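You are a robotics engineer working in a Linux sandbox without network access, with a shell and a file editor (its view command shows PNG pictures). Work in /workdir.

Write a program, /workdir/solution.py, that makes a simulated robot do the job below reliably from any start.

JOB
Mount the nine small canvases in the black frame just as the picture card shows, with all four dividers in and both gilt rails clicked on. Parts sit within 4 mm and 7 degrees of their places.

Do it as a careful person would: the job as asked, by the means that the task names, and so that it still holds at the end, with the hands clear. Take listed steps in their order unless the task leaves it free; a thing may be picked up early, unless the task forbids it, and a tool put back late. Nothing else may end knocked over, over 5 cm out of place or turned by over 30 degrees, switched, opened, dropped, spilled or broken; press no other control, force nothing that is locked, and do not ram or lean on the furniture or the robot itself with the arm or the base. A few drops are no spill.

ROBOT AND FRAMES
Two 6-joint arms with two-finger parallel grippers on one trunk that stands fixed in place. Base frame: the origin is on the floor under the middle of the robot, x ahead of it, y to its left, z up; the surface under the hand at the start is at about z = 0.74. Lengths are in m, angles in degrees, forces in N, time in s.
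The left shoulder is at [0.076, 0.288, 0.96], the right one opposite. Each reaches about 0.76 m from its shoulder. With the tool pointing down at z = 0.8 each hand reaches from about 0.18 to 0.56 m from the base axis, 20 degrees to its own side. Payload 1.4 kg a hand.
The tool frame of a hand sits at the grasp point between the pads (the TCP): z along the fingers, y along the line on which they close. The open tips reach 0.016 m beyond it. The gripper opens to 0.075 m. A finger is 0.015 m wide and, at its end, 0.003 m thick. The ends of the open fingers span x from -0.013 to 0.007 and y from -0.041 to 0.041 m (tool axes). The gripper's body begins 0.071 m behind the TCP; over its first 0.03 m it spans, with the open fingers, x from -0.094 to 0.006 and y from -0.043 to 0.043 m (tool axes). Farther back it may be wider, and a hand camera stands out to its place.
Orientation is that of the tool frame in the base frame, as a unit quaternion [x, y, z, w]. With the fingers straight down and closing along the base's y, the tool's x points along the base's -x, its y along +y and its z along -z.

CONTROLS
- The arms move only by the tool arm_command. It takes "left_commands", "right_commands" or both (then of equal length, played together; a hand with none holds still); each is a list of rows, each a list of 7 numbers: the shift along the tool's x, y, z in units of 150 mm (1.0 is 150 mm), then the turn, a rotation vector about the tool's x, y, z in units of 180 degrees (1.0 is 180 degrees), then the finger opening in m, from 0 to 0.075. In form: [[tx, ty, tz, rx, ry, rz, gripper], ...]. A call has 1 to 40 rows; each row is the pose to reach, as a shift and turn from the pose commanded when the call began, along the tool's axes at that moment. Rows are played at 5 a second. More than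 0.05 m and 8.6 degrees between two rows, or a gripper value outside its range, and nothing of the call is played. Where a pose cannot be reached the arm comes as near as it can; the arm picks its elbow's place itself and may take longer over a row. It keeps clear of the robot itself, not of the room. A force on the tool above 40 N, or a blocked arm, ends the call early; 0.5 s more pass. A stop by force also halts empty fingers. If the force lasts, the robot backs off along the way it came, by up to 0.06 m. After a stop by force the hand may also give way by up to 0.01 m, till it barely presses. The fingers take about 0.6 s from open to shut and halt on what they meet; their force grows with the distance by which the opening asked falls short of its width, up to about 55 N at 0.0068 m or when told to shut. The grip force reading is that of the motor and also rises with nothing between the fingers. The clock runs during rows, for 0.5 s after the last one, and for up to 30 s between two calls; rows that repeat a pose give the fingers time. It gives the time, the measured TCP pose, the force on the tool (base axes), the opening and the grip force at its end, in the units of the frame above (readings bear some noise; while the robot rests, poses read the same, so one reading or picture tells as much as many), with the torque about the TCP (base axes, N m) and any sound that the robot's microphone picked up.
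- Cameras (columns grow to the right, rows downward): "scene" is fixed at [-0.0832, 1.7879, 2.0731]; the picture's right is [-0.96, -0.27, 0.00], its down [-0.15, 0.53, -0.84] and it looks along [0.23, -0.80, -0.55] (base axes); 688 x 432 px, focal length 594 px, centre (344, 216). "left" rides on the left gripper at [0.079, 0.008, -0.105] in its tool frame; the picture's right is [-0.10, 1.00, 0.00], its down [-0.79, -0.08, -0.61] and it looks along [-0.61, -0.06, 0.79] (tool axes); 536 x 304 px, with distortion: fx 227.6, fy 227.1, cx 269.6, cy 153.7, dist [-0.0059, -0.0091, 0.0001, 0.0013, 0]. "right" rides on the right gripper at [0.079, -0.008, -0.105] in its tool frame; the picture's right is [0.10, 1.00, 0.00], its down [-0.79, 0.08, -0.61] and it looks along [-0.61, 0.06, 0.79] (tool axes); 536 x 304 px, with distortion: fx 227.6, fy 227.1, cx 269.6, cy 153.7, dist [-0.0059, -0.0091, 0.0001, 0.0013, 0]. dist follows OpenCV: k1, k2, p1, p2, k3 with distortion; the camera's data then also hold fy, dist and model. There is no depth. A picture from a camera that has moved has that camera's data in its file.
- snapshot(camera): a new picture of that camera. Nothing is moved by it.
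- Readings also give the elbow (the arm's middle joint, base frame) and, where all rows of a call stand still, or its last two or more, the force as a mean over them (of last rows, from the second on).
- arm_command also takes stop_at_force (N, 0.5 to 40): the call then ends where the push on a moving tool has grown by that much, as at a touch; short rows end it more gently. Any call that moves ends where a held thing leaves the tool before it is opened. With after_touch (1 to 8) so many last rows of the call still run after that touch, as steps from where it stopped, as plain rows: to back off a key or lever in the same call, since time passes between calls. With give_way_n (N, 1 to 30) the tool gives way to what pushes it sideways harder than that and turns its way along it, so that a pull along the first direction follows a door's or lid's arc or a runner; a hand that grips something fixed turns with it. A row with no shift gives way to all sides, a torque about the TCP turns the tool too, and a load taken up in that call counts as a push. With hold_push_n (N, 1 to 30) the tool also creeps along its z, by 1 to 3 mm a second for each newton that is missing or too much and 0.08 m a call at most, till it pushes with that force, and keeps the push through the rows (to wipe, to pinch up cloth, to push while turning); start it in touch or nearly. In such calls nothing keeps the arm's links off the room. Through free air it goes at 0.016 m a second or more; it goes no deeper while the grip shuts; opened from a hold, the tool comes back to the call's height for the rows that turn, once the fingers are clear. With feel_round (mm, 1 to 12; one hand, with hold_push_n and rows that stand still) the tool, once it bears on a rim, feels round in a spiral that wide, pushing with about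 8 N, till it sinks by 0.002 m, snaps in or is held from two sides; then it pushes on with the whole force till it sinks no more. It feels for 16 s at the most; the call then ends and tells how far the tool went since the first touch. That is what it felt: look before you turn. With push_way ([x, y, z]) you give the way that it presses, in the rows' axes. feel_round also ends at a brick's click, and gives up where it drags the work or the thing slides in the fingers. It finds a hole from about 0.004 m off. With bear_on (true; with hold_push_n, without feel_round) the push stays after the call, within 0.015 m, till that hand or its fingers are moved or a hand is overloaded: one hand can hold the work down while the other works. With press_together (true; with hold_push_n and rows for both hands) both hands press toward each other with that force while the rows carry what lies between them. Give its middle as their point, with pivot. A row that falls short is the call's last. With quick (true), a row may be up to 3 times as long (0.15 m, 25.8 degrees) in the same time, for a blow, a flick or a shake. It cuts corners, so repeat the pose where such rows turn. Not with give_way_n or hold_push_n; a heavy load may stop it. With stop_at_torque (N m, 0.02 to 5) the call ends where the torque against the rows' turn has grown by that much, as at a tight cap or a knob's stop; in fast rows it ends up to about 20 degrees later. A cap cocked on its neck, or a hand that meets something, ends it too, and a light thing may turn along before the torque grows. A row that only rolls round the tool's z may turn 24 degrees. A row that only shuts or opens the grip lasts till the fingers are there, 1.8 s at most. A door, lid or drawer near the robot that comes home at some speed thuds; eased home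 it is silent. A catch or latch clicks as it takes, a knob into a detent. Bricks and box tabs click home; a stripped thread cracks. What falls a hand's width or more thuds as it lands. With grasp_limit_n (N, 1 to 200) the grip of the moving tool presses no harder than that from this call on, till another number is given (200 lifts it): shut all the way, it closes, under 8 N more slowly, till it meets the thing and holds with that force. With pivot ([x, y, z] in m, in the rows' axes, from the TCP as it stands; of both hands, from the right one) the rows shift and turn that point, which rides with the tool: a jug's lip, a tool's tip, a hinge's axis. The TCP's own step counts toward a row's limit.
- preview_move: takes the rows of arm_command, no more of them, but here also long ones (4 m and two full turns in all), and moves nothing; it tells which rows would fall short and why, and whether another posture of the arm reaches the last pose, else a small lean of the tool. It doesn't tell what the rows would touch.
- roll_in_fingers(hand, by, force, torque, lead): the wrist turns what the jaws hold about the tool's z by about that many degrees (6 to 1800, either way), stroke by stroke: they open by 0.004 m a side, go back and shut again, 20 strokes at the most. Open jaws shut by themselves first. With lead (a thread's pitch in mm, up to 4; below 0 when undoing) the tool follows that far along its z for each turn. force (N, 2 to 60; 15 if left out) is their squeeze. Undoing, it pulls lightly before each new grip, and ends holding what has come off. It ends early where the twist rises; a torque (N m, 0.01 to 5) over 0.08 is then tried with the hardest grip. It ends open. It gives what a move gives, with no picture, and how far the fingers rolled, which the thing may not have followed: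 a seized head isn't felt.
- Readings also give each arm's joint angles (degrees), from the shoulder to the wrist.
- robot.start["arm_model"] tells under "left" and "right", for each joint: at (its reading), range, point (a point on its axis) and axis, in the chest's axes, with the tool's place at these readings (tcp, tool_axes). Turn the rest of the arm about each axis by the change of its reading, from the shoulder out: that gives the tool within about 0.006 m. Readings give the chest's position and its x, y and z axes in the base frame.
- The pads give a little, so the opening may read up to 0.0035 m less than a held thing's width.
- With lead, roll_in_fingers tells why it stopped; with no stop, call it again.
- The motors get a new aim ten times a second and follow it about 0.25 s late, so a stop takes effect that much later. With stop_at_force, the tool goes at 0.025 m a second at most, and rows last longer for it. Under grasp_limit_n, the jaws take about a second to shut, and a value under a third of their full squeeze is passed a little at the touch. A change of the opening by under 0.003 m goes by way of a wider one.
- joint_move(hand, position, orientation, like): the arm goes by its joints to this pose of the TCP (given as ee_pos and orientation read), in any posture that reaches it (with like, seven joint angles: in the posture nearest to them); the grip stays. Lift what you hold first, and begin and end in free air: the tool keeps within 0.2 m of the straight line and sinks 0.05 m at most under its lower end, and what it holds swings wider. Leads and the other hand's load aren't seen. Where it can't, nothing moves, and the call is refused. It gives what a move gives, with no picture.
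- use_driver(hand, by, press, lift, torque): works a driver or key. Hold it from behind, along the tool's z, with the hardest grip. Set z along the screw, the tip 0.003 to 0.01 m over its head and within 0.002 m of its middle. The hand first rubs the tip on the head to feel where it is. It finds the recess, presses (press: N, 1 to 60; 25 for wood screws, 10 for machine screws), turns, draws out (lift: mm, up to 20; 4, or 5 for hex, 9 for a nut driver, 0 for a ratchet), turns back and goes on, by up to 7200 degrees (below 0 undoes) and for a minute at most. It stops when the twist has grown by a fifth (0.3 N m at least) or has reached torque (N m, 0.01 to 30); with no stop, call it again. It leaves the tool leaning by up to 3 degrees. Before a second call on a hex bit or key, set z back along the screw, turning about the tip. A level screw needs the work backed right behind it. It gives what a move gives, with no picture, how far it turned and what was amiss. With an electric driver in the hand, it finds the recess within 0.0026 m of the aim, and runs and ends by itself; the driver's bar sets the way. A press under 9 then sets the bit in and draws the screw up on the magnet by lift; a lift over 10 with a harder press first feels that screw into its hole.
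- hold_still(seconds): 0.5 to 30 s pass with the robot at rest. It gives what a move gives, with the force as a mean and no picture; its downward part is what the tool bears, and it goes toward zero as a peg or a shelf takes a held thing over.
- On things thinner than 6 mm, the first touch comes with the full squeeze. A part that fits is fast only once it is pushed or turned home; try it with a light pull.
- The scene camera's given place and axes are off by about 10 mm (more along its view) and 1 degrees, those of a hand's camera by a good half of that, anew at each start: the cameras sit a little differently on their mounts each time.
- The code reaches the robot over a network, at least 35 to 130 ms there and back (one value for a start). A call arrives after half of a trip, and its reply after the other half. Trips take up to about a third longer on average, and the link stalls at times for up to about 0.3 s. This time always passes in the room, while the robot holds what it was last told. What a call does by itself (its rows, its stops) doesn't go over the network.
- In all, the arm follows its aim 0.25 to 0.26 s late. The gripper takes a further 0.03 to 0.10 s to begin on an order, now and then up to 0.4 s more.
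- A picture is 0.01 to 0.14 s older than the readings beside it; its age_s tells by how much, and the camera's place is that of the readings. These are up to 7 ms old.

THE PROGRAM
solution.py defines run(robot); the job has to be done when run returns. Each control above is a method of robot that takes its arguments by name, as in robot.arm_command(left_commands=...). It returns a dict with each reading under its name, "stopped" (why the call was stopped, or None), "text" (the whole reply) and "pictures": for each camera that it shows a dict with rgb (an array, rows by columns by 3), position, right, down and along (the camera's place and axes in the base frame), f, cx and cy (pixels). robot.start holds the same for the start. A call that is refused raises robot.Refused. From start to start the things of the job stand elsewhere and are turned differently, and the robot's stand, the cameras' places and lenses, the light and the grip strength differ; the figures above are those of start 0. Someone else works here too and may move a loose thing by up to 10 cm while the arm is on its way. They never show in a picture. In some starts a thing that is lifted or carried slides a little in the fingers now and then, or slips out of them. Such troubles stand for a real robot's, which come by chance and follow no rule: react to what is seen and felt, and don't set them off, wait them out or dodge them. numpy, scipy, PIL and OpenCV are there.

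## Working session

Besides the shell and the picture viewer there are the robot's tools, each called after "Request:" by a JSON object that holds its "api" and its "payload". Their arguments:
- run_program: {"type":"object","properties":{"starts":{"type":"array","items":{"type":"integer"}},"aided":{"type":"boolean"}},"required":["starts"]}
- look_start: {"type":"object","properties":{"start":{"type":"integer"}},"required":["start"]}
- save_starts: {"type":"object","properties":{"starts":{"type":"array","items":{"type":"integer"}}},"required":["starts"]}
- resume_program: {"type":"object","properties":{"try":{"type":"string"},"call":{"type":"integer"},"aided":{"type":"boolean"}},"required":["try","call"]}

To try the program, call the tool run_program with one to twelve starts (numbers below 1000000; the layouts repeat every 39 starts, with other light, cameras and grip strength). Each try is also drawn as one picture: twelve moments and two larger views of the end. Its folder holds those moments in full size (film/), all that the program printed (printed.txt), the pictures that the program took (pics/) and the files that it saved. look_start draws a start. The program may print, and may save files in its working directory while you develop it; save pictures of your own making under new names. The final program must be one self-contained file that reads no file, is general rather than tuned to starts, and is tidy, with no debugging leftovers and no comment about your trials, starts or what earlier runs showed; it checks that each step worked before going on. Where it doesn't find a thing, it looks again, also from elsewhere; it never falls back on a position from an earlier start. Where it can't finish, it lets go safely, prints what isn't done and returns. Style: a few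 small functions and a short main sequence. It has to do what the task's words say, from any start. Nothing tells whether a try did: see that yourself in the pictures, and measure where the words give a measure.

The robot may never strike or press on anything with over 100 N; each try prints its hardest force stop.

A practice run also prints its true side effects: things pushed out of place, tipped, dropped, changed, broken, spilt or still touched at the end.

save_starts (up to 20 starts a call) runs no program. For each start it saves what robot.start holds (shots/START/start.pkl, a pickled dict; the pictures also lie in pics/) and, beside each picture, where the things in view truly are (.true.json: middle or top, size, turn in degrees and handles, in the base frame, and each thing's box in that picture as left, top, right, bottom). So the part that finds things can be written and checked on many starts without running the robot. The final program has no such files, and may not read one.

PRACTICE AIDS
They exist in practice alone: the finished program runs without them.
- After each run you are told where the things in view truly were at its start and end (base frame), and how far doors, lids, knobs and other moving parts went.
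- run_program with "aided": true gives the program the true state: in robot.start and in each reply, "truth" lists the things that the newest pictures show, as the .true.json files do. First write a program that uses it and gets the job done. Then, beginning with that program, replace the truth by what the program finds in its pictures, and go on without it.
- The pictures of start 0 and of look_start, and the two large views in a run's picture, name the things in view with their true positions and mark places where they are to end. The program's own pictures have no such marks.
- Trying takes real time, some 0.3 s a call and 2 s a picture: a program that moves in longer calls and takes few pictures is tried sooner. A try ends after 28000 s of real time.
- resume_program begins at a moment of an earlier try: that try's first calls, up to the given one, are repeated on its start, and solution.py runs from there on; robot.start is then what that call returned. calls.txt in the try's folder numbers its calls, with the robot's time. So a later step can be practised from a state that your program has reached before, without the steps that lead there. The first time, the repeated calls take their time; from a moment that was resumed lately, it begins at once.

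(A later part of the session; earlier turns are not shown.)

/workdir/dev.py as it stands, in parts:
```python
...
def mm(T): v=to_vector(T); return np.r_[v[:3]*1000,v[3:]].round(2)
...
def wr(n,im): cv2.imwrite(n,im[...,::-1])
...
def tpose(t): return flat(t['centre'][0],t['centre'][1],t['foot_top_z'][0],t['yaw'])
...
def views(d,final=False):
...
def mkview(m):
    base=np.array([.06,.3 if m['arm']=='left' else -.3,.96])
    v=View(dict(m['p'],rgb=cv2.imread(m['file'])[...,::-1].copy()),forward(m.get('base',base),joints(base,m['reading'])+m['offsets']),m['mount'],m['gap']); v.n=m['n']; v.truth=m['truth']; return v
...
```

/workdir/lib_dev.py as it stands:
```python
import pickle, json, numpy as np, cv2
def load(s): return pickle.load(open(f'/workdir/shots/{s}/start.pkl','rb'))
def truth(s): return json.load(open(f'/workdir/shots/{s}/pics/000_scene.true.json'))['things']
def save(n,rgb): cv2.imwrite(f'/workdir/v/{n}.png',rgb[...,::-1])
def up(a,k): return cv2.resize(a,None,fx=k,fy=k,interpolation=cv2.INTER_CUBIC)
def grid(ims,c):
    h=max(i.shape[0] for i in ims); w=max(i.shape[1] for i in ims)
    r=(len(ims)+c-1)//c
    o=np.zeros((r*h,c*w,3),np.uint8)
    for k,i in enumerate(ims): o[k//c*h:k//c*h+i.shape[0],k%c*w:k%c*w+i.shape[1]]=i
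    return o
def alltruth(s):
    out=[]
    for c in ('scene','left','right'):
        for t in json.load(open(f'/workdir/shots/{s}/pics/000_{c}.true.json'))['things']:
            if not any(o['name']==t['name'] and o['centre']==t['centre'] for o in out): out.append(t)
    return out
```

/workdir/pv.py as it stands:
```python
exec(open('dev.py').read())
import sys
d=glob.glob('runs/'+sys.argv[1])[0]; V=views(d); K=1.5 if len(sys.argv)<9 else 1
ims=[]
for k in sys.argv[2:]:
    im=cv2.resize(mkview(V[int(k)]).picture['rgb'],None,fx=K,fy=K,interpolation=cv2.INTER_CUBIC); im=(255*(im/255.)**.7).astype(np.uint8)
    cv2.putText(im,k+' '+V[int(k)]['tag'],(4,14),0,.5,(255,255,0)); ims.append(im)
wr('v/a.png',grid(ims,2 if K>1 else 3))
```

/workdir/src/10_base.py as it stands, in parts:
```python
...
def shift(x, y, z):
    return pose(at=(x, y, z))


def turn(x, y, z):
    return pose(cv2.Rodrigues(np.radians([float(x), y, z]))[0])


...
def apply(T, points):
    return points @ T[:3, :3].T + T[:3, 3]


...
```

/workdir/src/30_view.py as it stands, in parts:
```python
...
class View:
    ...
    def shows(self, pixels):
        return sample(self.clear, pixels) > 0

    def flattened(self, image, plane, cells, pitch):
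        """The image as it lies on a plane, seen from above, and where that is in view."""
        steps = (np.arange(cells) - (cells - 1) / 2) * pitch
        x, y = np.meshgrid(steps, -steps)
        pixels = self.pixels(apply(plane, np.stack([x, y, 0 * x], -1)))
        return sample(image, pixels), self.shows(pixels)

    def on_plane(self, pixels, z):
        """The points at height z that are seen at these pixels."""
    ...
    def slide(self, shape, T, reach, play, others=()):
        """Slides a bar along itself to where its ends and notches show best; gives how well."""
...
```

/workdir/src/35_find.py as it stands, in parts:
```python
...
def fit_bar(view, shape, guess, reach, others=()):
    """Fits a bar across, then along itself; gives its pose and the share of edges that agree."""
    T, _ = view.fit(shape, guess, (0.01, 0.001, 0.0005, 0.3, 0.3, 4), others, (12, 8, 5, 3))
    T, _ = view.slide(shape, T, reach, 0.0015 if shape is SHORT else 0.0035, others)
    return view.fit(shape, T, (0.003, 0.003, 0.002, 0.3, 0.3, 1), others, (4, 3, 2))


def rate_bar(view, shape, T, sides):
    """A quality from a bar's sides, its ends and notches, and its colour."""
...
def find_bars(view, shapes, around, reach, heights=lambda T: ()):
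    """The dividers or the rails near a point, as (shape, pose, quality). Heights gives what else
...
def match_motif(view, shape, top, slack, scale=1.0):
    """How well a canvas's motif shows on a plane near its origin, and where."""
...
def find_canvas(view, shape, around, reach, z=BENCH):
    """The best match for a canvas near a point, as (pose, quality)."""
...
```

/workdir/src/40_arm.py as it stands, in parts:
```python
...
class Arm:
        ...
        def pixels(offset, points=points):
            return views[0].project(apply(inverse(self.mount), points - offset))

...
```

```bash
cd /workdir; for s in 23 0 7; do echo == $s; grep -v "TEXT [a-z]* stops so far" runs/022_start$s/log.txt | awk '/PLAN gilt/{p=1} p' | grep -v "frame 0.[6-9]\|frame 1.0\|held [01].[06-9]\|line up 0" | cut -c1-150 | head -42; done; grep -n "" runs/022_start23/calls.txt | tail -5 | cut -c1-200
```

```text
== 23
== 0
1922 PLAN gilt rail 9.6 left side -90 lean 0 [381.35 333.56 740.29  93.3 ] [382.21  93.22 756.92  93.69] True
    loose 0.98 [ 0.52  1.76 -0.61  0.6   0.11  0.24] n 278
    at 0.75 [ 0.92  0.39 -0.21 -0.1   0.54  0.07] n 279
    held 0.46 [-0.05 -0.16  0.01 -0.    0.09  0.04] n 282
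   line up 1 [ 1.78 -0.26 -0.01  0.06 -0.11  0.28]
   line up 2 [-0.64  0.52  0.27 -0.1   0.11  0.06]
   line up 3 [-0.47 -1.14  0.2   0.02 -0.13 -0.03]
   TEXT left heard: snap
   stroke 0 [ 0.19  1.52  2.51 -1.06 -0.45 -0.12] snap TRUE(1 -1 z 0..0 yaw -1) n 285
   sits 0.75 [1.9  1.29 0.03] obl 0.49 TRUE(1 -1 z 0..0 yaw -1) n 286
2004 PLAN gilt rail 4.7 left side -90 lean 0 [378.87  89.43 757.29  93.98] [369.   420.   740.    63.98] False
    loose 0.75 [ 1.04 -1.4  -1.94 -0.   -0.01 -0.43] n 287
    at 0.66 [ 0.95  0.45  0.9  -0.17 -0.07  0.57] n 288
   TEXT left heard: pop
   set down [-1.6   1.22  0.14  0.17 -0.21 -0.09]
2034 PLAN gilt rail 0.0 left side -90 lean 0 [367.2  419.2  740.    63.89] [378.88  89.43 755.29  93.98] True
    loose 0.98 [-0.06  5.32 -0.33  0.13  0.17 -0.15] n 290
    at 0.92 [ 2.8  -0.1  -0.35 -0.43  0.04  0.15] n 291
   line up 1 [ 0.14  0.84  1.67 -0.12 -0.48  0.43]
   line up 2 [-0.29 -0.32 -0.67  0.37  0.12  0.06]
   stroke 0 [ 2.95 -1.03  8.07 -1.81 -0.28  0.23]  TRUE(-1 -2 z 7..7 yaw 0) n 296
   line up 1 [-0.37  1.31  0.17  0.11  0.12 -0.44]
   line up 2 [ 0.44 -0.56  0.03  0.41  0.01  0.35]
   line up 3 [-0.66  0.66  0.13  0.07  0.03 -0.23]
   TEXT left heard: snap
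   stroke 1 [ 0.21  1.3   1.97 -1.24 -0.42 -0.17] snap TRUE(0 -0 z 0..0 yaw 0) n 301
   TEXT left heard: pop
   sits 0.74 [2.16 0.79 0.03] obl 0.50 TRUE(2 -1 z 0..0 yaw 0) n 302
2120 PLAN gilt rail 4.7 left side -90 lean 0 [378.81  88.67 757.71  94.23] [369.   420.   740.    64.23] False
    loose 0.86 [ 0.45 -1.04 -4.74  0.11 -0.01 -0.29] n 303
   TEXT left heard: snap
    at 0.73 [-0.41  0.27  1.13  0.01 -0.48  0.28] n 304
   TEXT left heard: pop
   set down [-2.09  1.41 -1.9  -0.13 -0.05  0.28]
2146 PLAN gilt rail 0.0 left side -90 lean 0 [367.04 418.85 740.    64.26] [378.82  88.67 755.71  94.23] True
    loose 0.99 [ 0.88  4.68 -0.35  0.21  0.74  0.65] n 306
    at 0.85 [ 0.15 -1.47 -0.53 -0.92  0.49 -0.11] n 307
    held 0.49 [-0.11 -0.46  0.02  0.01  0.18  0.78] n 310
   line up 1 [ 0.02  0.58 -0.07  0.2  -0.31  1.12]
   line up 2 [-0.24 -0.51 -0.4   0.04 -0.01 -0.88]
   line up 3 [-0.95  0.37  0.46  0.12  0.16  0.17]
   TEXT left heard: snap
== 7
888 PLAN gilt rail 1.1 left side -90 lean 8 [477.54 319.95 739.13  98.04] [473.96 -24.94 755.08  -3.33] True
    loose 0.96 [ 3.81  0.84  0.09  0.06  0.02 -0.27] n 151
    at 0.90 [0.45 0.55 0.02 0.01 0.42 0.17] n 152
    frame 0.15 [ 2.97 -0.23 -7.29  1.4  -0.27 -1.61]
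    frame 0.24 [-9.16  6.72  2.01 -0.15 -0.24 -3.62]
  frame again 0.57
   set down [-1.2  -2.23  2.   -0.76  0.73 -0.34]
940 PLAN gilt rail 0.2 left side -90 lean 0 [ 493.11  339.87  740.   -178.52] [367.8  -68.1  755.78 -13.43] True
    loose 0.94 [ 2.58 -3.93 -2.37  0.24 -0.04 -2.24] n 156
    at 0.87 [ 0.24  0.56  0.47  0.11 -0.49  0.08] n 157
   line up 1 [ 0.51  0.31  0.29 -0.18 -0.27  0.12]
   TEXT left heard: snap
   stroke 0 [ 1.    0.84  0.25  1.68 -0.08 -0.33] snap TRUE(2 0 z 0..0 yaw 1) n 161
   TEXT left heard: pop
   sits 0.91 [0.83 1.07 0.07] obl 0.46 TRUE(2 0 z 1..2 yaw 0) n 162
   sits 0.73 [2.93 0.17 0.05] obl -0.44 TRUE(2 0 z 1..2 yaw 0) n 163
987 PLAN gilt rail 4.7 right side 90 lean 0 [364.09 -71.75 757.74 -14.54] [ 296.   -380.    740.   -164.55] False
    loose 0.68 [ 1.59  0.16 -0.47  0.12  0.26 -0.57] n 164
    at 0.55 [-1.31 -0.52  0.02  0.13 -0.01 -0.16] n 165
    held 0.55 [ 2.15 -0.86 -0.    0.14  0.05 -0.08] n 166
   TEXT right the right forearm leant on something, up to 7 N
   TEXT right the right forearm leant on something, up to 13 N
   TEXT right the right forearm leant on something, up to 10 N
   TEXT right the right forearm leant on something, up to 13 N
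   TEXT right the right forearm leant on something, up to 16 N
   TEXT right the right forearm leant on something, up to 19 N
   set down [-19.91   9.33   7.99   1.12   5.32   0.08]
   TEXT right the right forearm leant on something, up to 24 N | stops so far: 1 | stopped in row 2 (right hand): the arm was blocked; the commanded p
  TROUBLE the right arm was stopped: stopped in row 2 (right hand): the arm was blocked; the commanded pose is now the measured one
   TEXT right the right forearm leant on something, up to 4 N | stops so far: 1
  located gilt rail [ 317.37 -377.12  749.71    0.34    0.13   25.91] 0.53
1038 PLAN gilt rail 0.0 right side -90 lean 0 [ 317.37 -377.12  749.71   25.91] [ 408.   -220.    740.   -179.55] False
    loose 0.69 [ 7.06  0.02 -0.52  0.04 -0.01  1.66] n 168
   TEXT right the right forearm leant on something, up to 7 N | stops so far: 1
    at 0.05 [-0.84  0.52  0.13 -0.08  0.48  0.24] n 169
  TROUBLE the gilt rail is not in the fingers
  located gilt rail [ 333.73 -375.27  741.27   -0.42    0.79   38.27] 0.75
1061 PLAN gilt rail 0.0 right side -90 lean 0 [ 333.73 -375.27  741.27   38.27] [364.1  -71.76 755.74 165.45] True
    loose 0.87 [-2.02 -3.84  0.28 -0.52 -0.11 -0.06] n 172
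   TEXT right the right forearm leant on something, up to 5 N | stops so far: 1
    at 0.77 [ 0.13  2.68  0.22 -0.65 -0.52  1.34] n 173
    frame 0.43 [-0.22 -2.52  0.24 -0.21  0.3  -0.46]
651:651 1334.0 s arm_command
652:652 1338.7 s arm_command
653:653 1340.7 s arm_command
654:654 1342.3 s arm_command
655:655 1343.8 s arm_command
```

```bash
cd /workdir; python3 -c "
import json
t=json.load(open('shots/0/pics/000_scene.true.json'))
print({k:v for k,v in t.items() if k!='things'})
for x in t['things']:
    if 'rail' in x['name'] or 'frame' in x['name'] or 'moon' in x['name']: print(x)
"; cat runs/022_start23/printed.txt | tail -20; ls runs/022_start23/film
```

```text
{'time_s': 0.0}
{'name': 'floater frame', 'centre': [0.464, -0.027, 0.751], 'size': [0.244, 0.244, 0.023], 'yaw': -89.0, 'tilt': 0, 'foot_top_z': [0.74, 0.763], 'box': [289, 203, 365, 249]}
{'name': 'moon canvas', 'centre': [0.566, -0.335, 0.751], 'size': [0.05, 0.05, 0.022], 'yaw': 4.0, 'tilt': 0, 'foot_top_z': [0.74, 0.762], 'box': [319, 177, 331, 187]}
{'name': 'gilt rail', 'centre': [0.385, 0.329, 0.747], 'size': [0.018, 0.2, 0.014], 'yaw': -87.0, 'tilt': 0, 'foot_top_z': [0.74, 0.754], 'box': [293, 280, 351, 294]}
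{'name': 'gilt rail', 'centre': [0.591, 0.388, 0.747], 'size': [0.018, 0.2, 0.014], 'yaw': -136.0, 'tilt': 0, 'foot_top_z': [0.74, 0.754], 'box': [245, 269, 273, 307]}
FAILED ng>", line 69, in run
  File "/workdir/src/60_job.py", line 317, in run
    mount(bench, part)
    ~~~~~^^^^^^^^^^^^^
  File "/workdir/src/60_job.py", line 265, in mount
    raise Trouble(f'a {part.shape.name} does not go into its place')
<run_path>.Trouble: a tree canvas does not go into its place

00_0s.png
01_39s.png
02_94s.png
03_138s.png
04_207s.png
05_323s.png
06_451s.png
07_701s.png
08_823s.png
09_962s.png
10_1187s.png
11_1344s.png
```

```bash
cd /workdir; ls runs/022_start7/film; python3 - <<'E'
import cv2,glob
from lib_dev import *
fs=sorted(glob.glob('runs/022_start7/film/*.png'))
ims=[cv2.imread(f) for f in fs]
print(ims[0].shape)
cv2.imwrite('v/a.png',grid([ims[i] for i in (0,7,8,9)],2))
E
```

```text
00_0s.png
01_38s.png
02_93s.png
03_144s.png
04_208s.png
05_339s.png
06_477s.png
07_738s.png
08_869s.png
09_1019s.png
10_1262s.png
11_1423s.png
(400, 640, 3)
```

View /workdir/v/a.png

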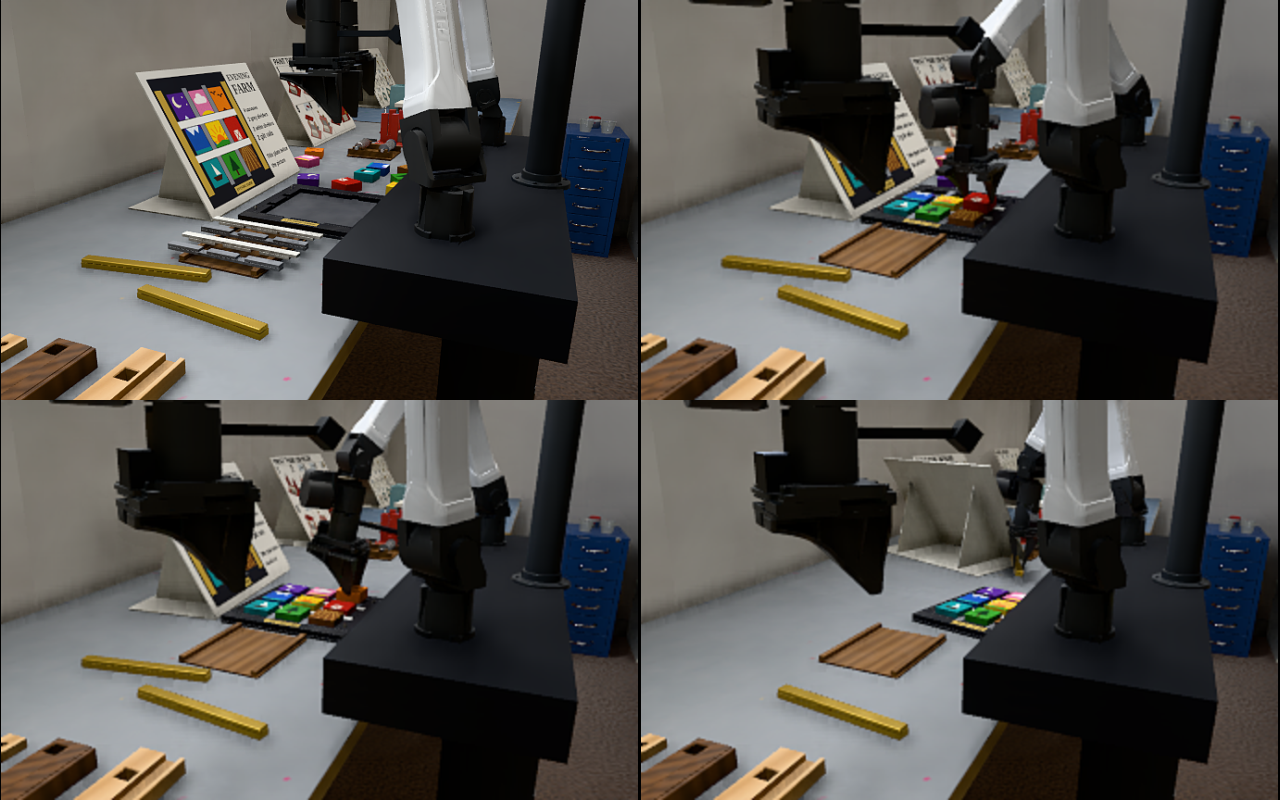

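```bash
cd /workdir; nproc; free -g | head -2; cat > t30.py <<'E'
exec(open('dev.py').read())
import sys
V=views('runs/022_start0')
for n in (26,27,28):
    v=mkview(V[n]); print(n,V[n]['tag'],V[n]['arm'],[ (t['centre'],t['yaw']) for t in v.truth if 'rail' in t['name']])
    middle=v.on_plane([268,90],BENCH)[0]
    red, green, blue = v.sharp.transpose(2, 0, 1)
    for s,T,q in find_bars(v,(RAIL,),middle,.3): print('   ',mm(T)[[0,1,2,5]],'%.2f'%q)
    t=[t for t in v.truth if 'rail' in t['name'] and t['centre'][0]>.5]
    if t:
        T,s=fit_bar(v,RAIL,tpose(t[0]),.06); print('  from truth',mm(T),s,v.slide(RAIL,T,.003,.0015)[1],rate_bar(v,RAIL,T,s))
E
python3 t30.py; python3 pv.py 022_start0 26 27
```

```text
2
               total        used        free      shared  buff/cache   available
Mem:               3           0           3           0           0           3
26 survey left [([0.385, 0.329, 0.747], -87.0), ([0.591, 0.388, 0.747], -136.0)]
    [586.86 386.67 747.24  43.74] 0.80
    [ 776.22 -107.89  753.22   50.79] 0.55
    [845.73 -14.09 739.98  61.23] 0.00
    [822.82   9.81 751.6   74.78] 0.00
    [733.62 137.4  751.65 165.81] 0.00
    [715.92 -38.48 739.76  26.03] 0.00
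    [772.89 661.4  739.98 109.67] 0.00
  from truth [ 592.3   394.26  736.2     1.54    0.74 -136.23] 1.0 0.7097581881736345 1.0
27 survey left [([0.385, 0.329, 0.747], -87.0), ([0.591, 0.388, 0.747], -136.0)]
    [581.24 396.43 751.42  43.66] 0.80
    [772.13 113.56 740.36  -6.26] 0.00
    [696.07  31.73 752.27 166.21] 0.00
    [836.61 147.7  753.86  60.66] 0.00
    [855.16 118.02 753.    66.27] 0.00
    [380.61 339.94 740.52  93.8 ] 0.00
  from truth [ 588.5   397.7   738.79   -0.62    0.2  -136.3 ] 0.9707792207792207 0.7904230911555956 0.9545995670995672
28 survey left [([0.385, 0.329, 0.747], -87.0), ([0.591, 0.388, 0.747], -136.0)]
    [376.36 340.87 741.37  93.95] 0.83
    [225.56 562.47 752.02  -0.13] 0.00
    [373.35 599.49 754.3   -0.43] 0.00
  from truth [ 591.14  387.86  740.     -0.     -0.   -136.  ] 0.0 0.15000000000000002 0.0
```

View /workdir/v/a.png

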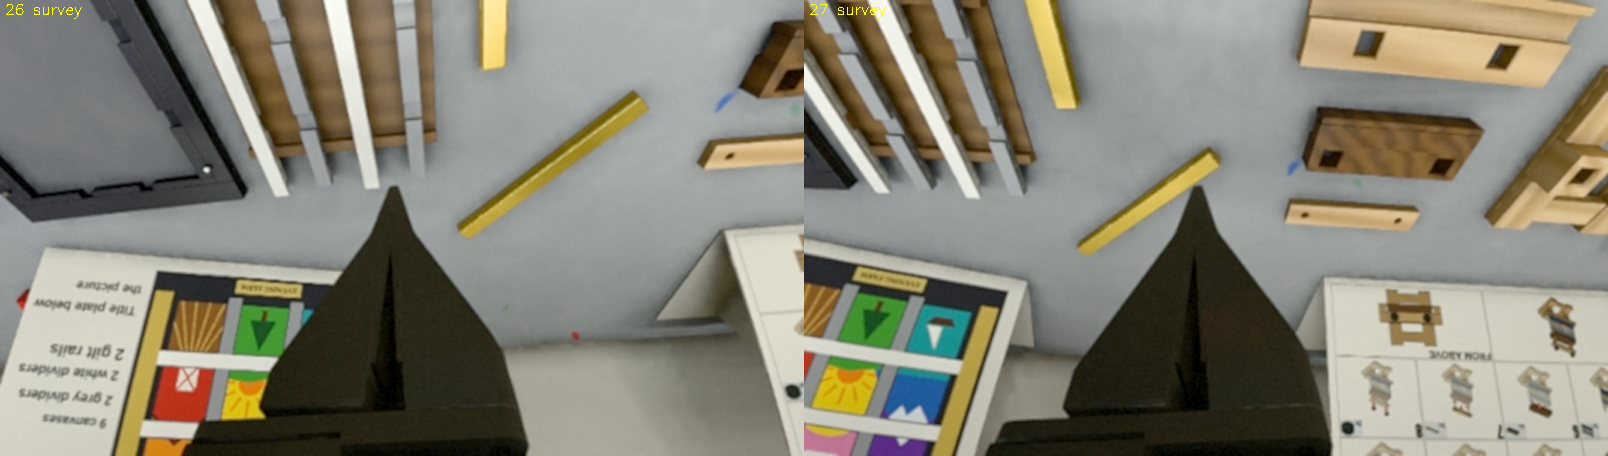

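```bash
cd /workdir; grep -n "seen\|located" runs/022_start0/log.txt | head -30 | cut -c1-120; grep -n "seen\|located" runs/022_start3/log.txt | head -20 | cut -c1-120; for d in runs/01[7-9]* runs/02*; do python3 - <<E
import pickle,collections
c=collections.Counter()
try:
  with open('$d/views.pkl','rb') as f:
    while True:
        try: m=pickle.load(f); c[m['tag'].split(' ')[0]]+=1
        except EOFError: break
except Exception as e: pass
print('$d',dict(c))
E
done
```

```text
4:  seen short divider 0.93 [470. 184. 751.  90.] err [  -0.   -4.   -1. -180.]
5:  seen short divider 0.90 [470. 272. 751.  90.] err [   0.   -4.   -1. -180.]
6:  seen long divider 1.00 [471. 228. 751.  90.] err [ -0.  -3.  -1. 180.]
7:  seen long divider 0.86 [470. 140. 752.  90.] err [  0.  -4.   0. 180.]
8:  seen moon canvas 0.93 [ 568. -333.  735.    2.] err [ 3.  2. -5. -2.]
9:  seen cloud canvas 0.97 [ 335. -332.  737. -126.] err [-3. -1. -3. -0.]
10:  seen bird canvas 0.88 [ 553. -225.  736.   84.] err [ 1. -5. -4.  0.]
11:  seen mountain canvas 0.94 [ 703. -397.  733.  -91.] err [ 3.  9. -7. -1.]
12:  seen sun canvas 0.93 [ 363. -223.  737. -156.] err [-3.  3. -3. -0.]
13:  seen barn canvas 0.86 [ 750. -272.  737.  155.] err [-4. -3. -3. -0.]
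14:  seen lake canvas 0.93 [ 603. -463.  734. -176.] err [-6.  4. -6. -1.]
15:  seen tree canvas 0.91 [ 462. -473.  739.  -71.] err [ 1.  2. -1.  0.]
16:  seen field canvas 0.86 [ 449. -246.  734.   35.] err [ 4.  0. -6. -0.]
17:  seen gilt rail 0.90 [381. 334. 740.  93.] err [  -5.   -3.    0. -180.]
18:  located gilt rail [383.54 312.45 750.73   0.16   0.02  93.14] 0.41
19:  seen gilt rail 0.41 [384. 312. 751.  93.] err [  16.   -2.   11. -180.]
28:  located grey divider [471.78 187.75 748.24  -0.8   -0.17  90.91] 0.74
114:  located cloud canvas [ 303.04 -260.9   739.23    0.19    0.52 -127.56] 0.95
395:  located mountain canvas [ 702.45 -396.58  733.74    0.15   -0.22  -90.81] 0.94
421:  located barn canvas [ 744.22 -269.36  741.99   -0.11   -0.92  155.48] 0.86
425:  located barn canvas [ 742.86 -268.96  742.36    0.07   -0.82  155.5 ] 0.86
429:  located barn canvas [ 744.86 -269.17  741.97   -0.15   -0.94  155.34] 0.86
433:  located barn canvas [ 744.89 -269.45  741.75   -0.02   -0.69  155.71] 0.86
437:  located barn canvas [ 743.76 -269.06  741.46   -0.02   -0.93  155.33] 0.86
441:  located barn canvas [ 742.88 -268.93  741.97    0.03   -0.92  155.43] 0.86
445:  located barn canvas [ 751.66 -272.67  736.46   -0.39   -0.83  155.33] 0.86
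449:  located barn canvas [ 653.16 -272.89  735.64   -0.25    0.03  153.95] 0.90
681:  located gilt rail [436.08  -6.87 746.15   0.05   0.12  46.56] 0.50
686:  located gilt rail [437.08  -9.84 745.85   0.05   0.11  46.57] 0.42
691:  located gilt rail [437.19 -21.28 740.56  -0.35  -0.37  44.16] 0.57
4:  seen short divider 0.93 [522. 160. 752.  85.] err [   0.    4.   -0. -179.]
5:  seen short divider 0.90 [514.  73. 751.  85.] err [  -0.    5.   -1. -179.]
6:  seen long divider 1.00 [518. 117. 752.  85.] err [  -0.    5.   -0. -179.]
7:  seen long divider 1.00 [510.  31. 750.  85.] err [  -3.    5.   -2. -179.]
8:  seen moon canvas 0.98 [ 549. -383.  735.   94.] err [ 2. -7. -5. -0.]
9:  seen cloud canvas 0.98 [ 452. -366.  737.  -33.] err [ 1.  5. -3. -0.]
10:  seen bird canvas 0.83 [ 399. -521.  736.   69.] err [ 4. -2. -4.  0.]
11:  seen mountain canvas 0.94 [ 724. -569.  737. -134.] err [-6.  3. -3. -0.]
12:  seen sun canvas 0.95 [ 509. -492.  737. -105.] err [-3.  5. -3.  0.]
13:  seen barn canvas 0.91 [ 566. -303.  734.  127.] err [ 1. -8. -6.  2.]
14:  seen lake canvas 0.94 [ 610. -469.  734.   -1.] err [ 8.  1. -6.  0.]
15:  seen tree canvas 0.86 [ 763. -352.  733.  -66.] err [ 3. 11. -7.  1.]
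runs/017_start0 {}
runs/017_start11 {'mount': 1, 'calib': 164}
runs/017_start18 {'mount': 1, 'calib': 168}
runs/017_start23 {'mount': 1, 'calib': 52}
runs/017_start37 {'mount': 1, 'calib': 50}
runs/017_start5 {'mount': 1, 'calib': 162}
runs/018_start11 {}
runs/018_start18 {}
runs/018_start5 {}
runs/019_start18 {}
runs/019_start5 {}
runs/020_start0 {'calibrate': 22, 'card': 2, 'survey': 12, 'locate': 2, 'draw': 2}
runs/020_start23 {'calibrate': 23, 'card': 2, 'survey': 12}
runs/021_start0 {'calibrate': 22, 'card': 2, 'survey': 12, 'locate': 15, 'draw': 2, 'pick': 26, 'insert': 21, 'check': 5}
runs/021_start23 {'calibrate': 23, 'card': 2, 'survey': 12, 'pick': 42, 'insert': 31, 'check': 9, 'locate': 86, 'frame': 1, 'set': 2}
runs/022_start0 {'calibrate': 22, 'card': 2, 'survey': 12, 'locate': 36, 'draw': 2, 'pick': 138, 'insert': 124, 'check': 28, 'fetch': 8, 'frame': 10}
runs/022_start23 {'calibrate': 22, 'card': 2, 'survey': 12, 'pick': 90, 'insert': 78, 'check': 23}
runs/022_start3 {'calibrate': 22, 'card': 2, 'survey': 12, 'locate': 30}
runs/022_start7 {'calibrate': 22, 'card': 2, 'survey': 12, 'draw': 2, 'pick': 80, 'insert': 70, 'check': 23, 'frame': 1, 'locate': 6}
```

```bash
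cd /workdir; cat > t31.py <<'E'
exec(open('dev.py').read())
import sys
V=views('runs/022_start3'); F=CANVASES[-1]; ims=[]
for m in V:
    if m['tag'] not in('survey','locate'): continue
    t=[t for t in m['truth'] if 'field' in t['name']]
    if not t: continue
    v=mkview(m); T=tpose(t[0]); p=v.pixels(apply(T,np.array([[0,0,.022]])))[0]
    if not v.shows(p[None])[0]: continue
    middle=v.on_plane([268,90],BENCH)[0]
    r=find_canvas(v,F,middle,.35)
    best=max((match_motif(v,F,T@shift(0,0,.022)@turn(0,0,y),9)[0],y) for y in (0,90,180,270))
    S,e=v.fit(F,T,(0.01,0.01,0.004,.5,.5,4),searches=(8,5,3,2))
    print(m['n'],m['tag'],p.round(),'found %.2f'%r[1],'motif',best,'edges %.2f'%e,[round(match_motif(v,F,S@shift(0,0,.022)@turn(0,0,y),1)[0],2) for y in (0,90,180,270)])
    top,_=v.flattened(v.sharp,S@shift(0,0,.022),160,.0005); ims.append(np.uint8(np.clip(top,0,255)))
    if len(ims)>7: break
ims.append(cv2.resize(np.uint8(F.motif),(100,100)))
wr('v/a.png',grid(ims,9))
E
python3 t31.py
```

```text
31 survey [  9. 172.] found 0.00 motif (np.float32(0.042685986), 0) edges 1.00 [np.float32(0.09), np.float32(-0.2), np.float32(-0.31), np.float32(-0.19)]
32 survey [162. 199.] found 0.29 motif (np.float32(0.27643296), 0) edges 0.99 [np.float32(0.3), np.float32(-0.04), np.float32(-0.18), np.float32(-0.05)]
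37 locate [ 10. 173.] found 0.00 motif (np.float32(0.096925735), 0) edges 1.00 [np.float32(0.12), np.float32(-0.16), np.float32(-0.27), np.float32(-0.14)]
38 locate [160. 198.] found 0.30 motif (np.float32(0.2849572), 0) edges 1.00 [np.float32(0.3), np.float32(-0.03), np.float32(-0.17), np.float32(-0.05)]
58 locate [140. 206.] found 0.00 motif (np.float32(0.16709337), 0) edges 1.00 [np.float32(0.18), np.float32(-0.06), np.float32(-0.18), np.float32(-0.03)]
59 locate [355. 184.] found 0.46 motif (np.float32(0.4383675), 0) edges 0.99 [np.float32(0.46), np.float32(-0.03), np.float32(-0.21), np.float32(-0.07)]
```

View /workdir/v/a.png

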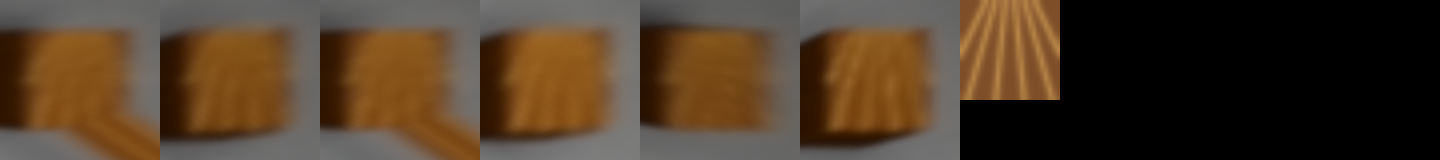

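View /workdir/runs/022_start3/film.png

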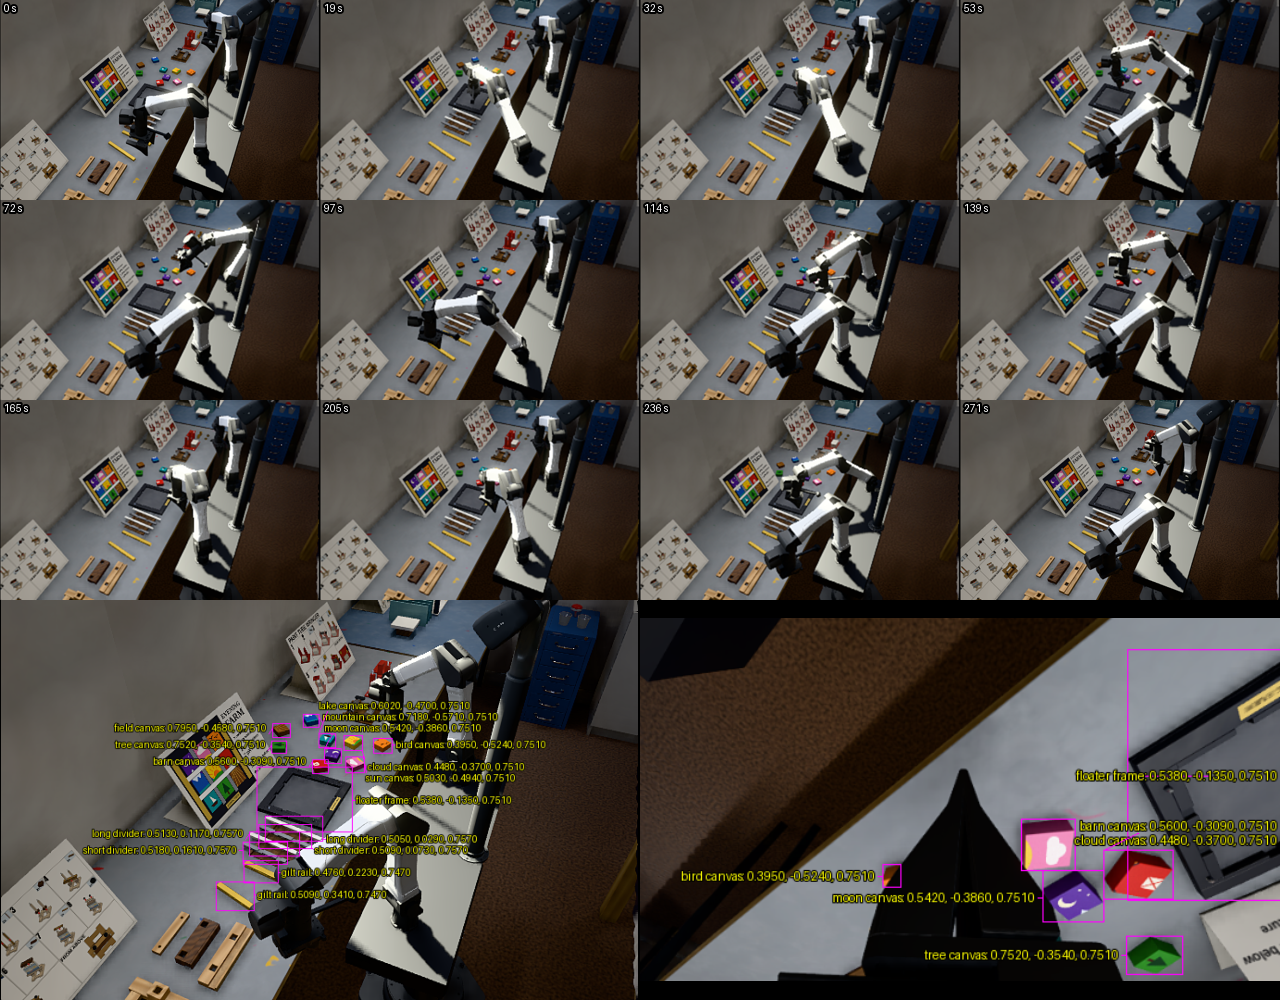

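```bash
cd /workdir; python3 - <<'E'
import cv2
im=cv2.imread('runs/022_start0/film.png'); print(im.shape)
h=im.shape[0]
cv2.imwrite('v/a.png',im[int(h*.58):])
E
```

```text
(1000, 1280, 3)
```

View /workdir/v/a.png

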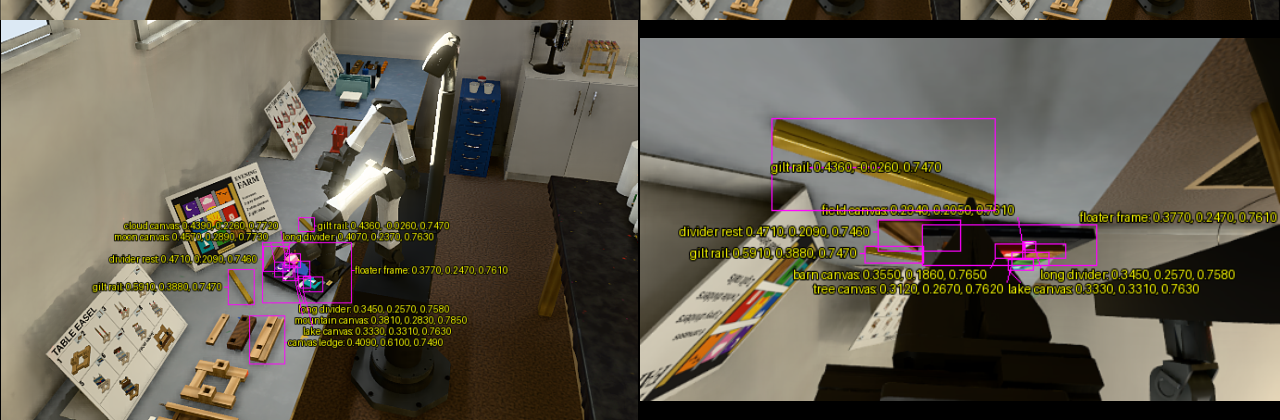

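```bash
cd /workdir; sed -n 20,36p runs/022_start0/log.txt | cut -c1-160; grep -h "^    at " runs/022_*/log.txt | awk '{print $2}' | sort -n | head -12 | tr '\n' ' '; python3 pv.py 022_start0 40 41 42 45
```

```text
DRAW [468.14 -23.16 740.     0.     0.   -88.77] [380.   -23.16 740.     0.     0.   -88.77] []
    frame 0.82 [ 2.89 -3.88 -0.77 -0.04  0.26  0.42]
    frame 0.44 [ 1.86 -1.63  2.03  0.04  0.78  1.19]
    frame 0.86 [ 1.84  8.4  -0.16 -0.3  -0.18  1.04]
159 PLAN grey divider 0.0 left side -90 lean 0 [470.05 184.18 750.7   90.05] [388.76   6.   745.74  93.16] True
    loose 0.97 [ 2.58 -3.33 -1.82 -0.34  0.03  0.13] n 40
    at 0.35 [ 0.7  -0.26  1.24 -0.09  0.09 -0.17] n 41
  TROUBLE the grey divider is not in the fingers
  located grey divider [471.78 187.75 748.24  -0.8   -0.17  90.91] 0.74
178 PLAN grey divider 3.7 left side -90 lean 0 [471.78 187.75 748.24  90.91] [369.   420.   740.    63.16] False
    loose 0.75 [ 0.84 -0.16 -0.66 -0.01  0.06 -0.05] n 45
    at 0.30 [ 1.15 -0.47  0.9  -0.57 -0.9  -0.07] n 46
    held 0.52 [ 0.02 -0.29  0.    0.   -0.01  0.32] n 47
   set down [-1.59  1.47 -1.46  0.19 -0.05  0.32]
203 PLAN grey divider 0.0 left side -90 lean 0 [367.11 419.34 740.    63.47] [388.76   6.   745.74  93.16] True
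    loose 0.93 [ 1.21  9.31 -3.54  0.28  0.26 -0.19] n 48
    at 0.51 [ 1.45 -2.   -0.45 -0.47  0.12 -0.17] n 49
0.00 0.00 0.03 0.05 0.30 0.35 0.35 0.36 0.36 0.40 0.42 0.42 
```

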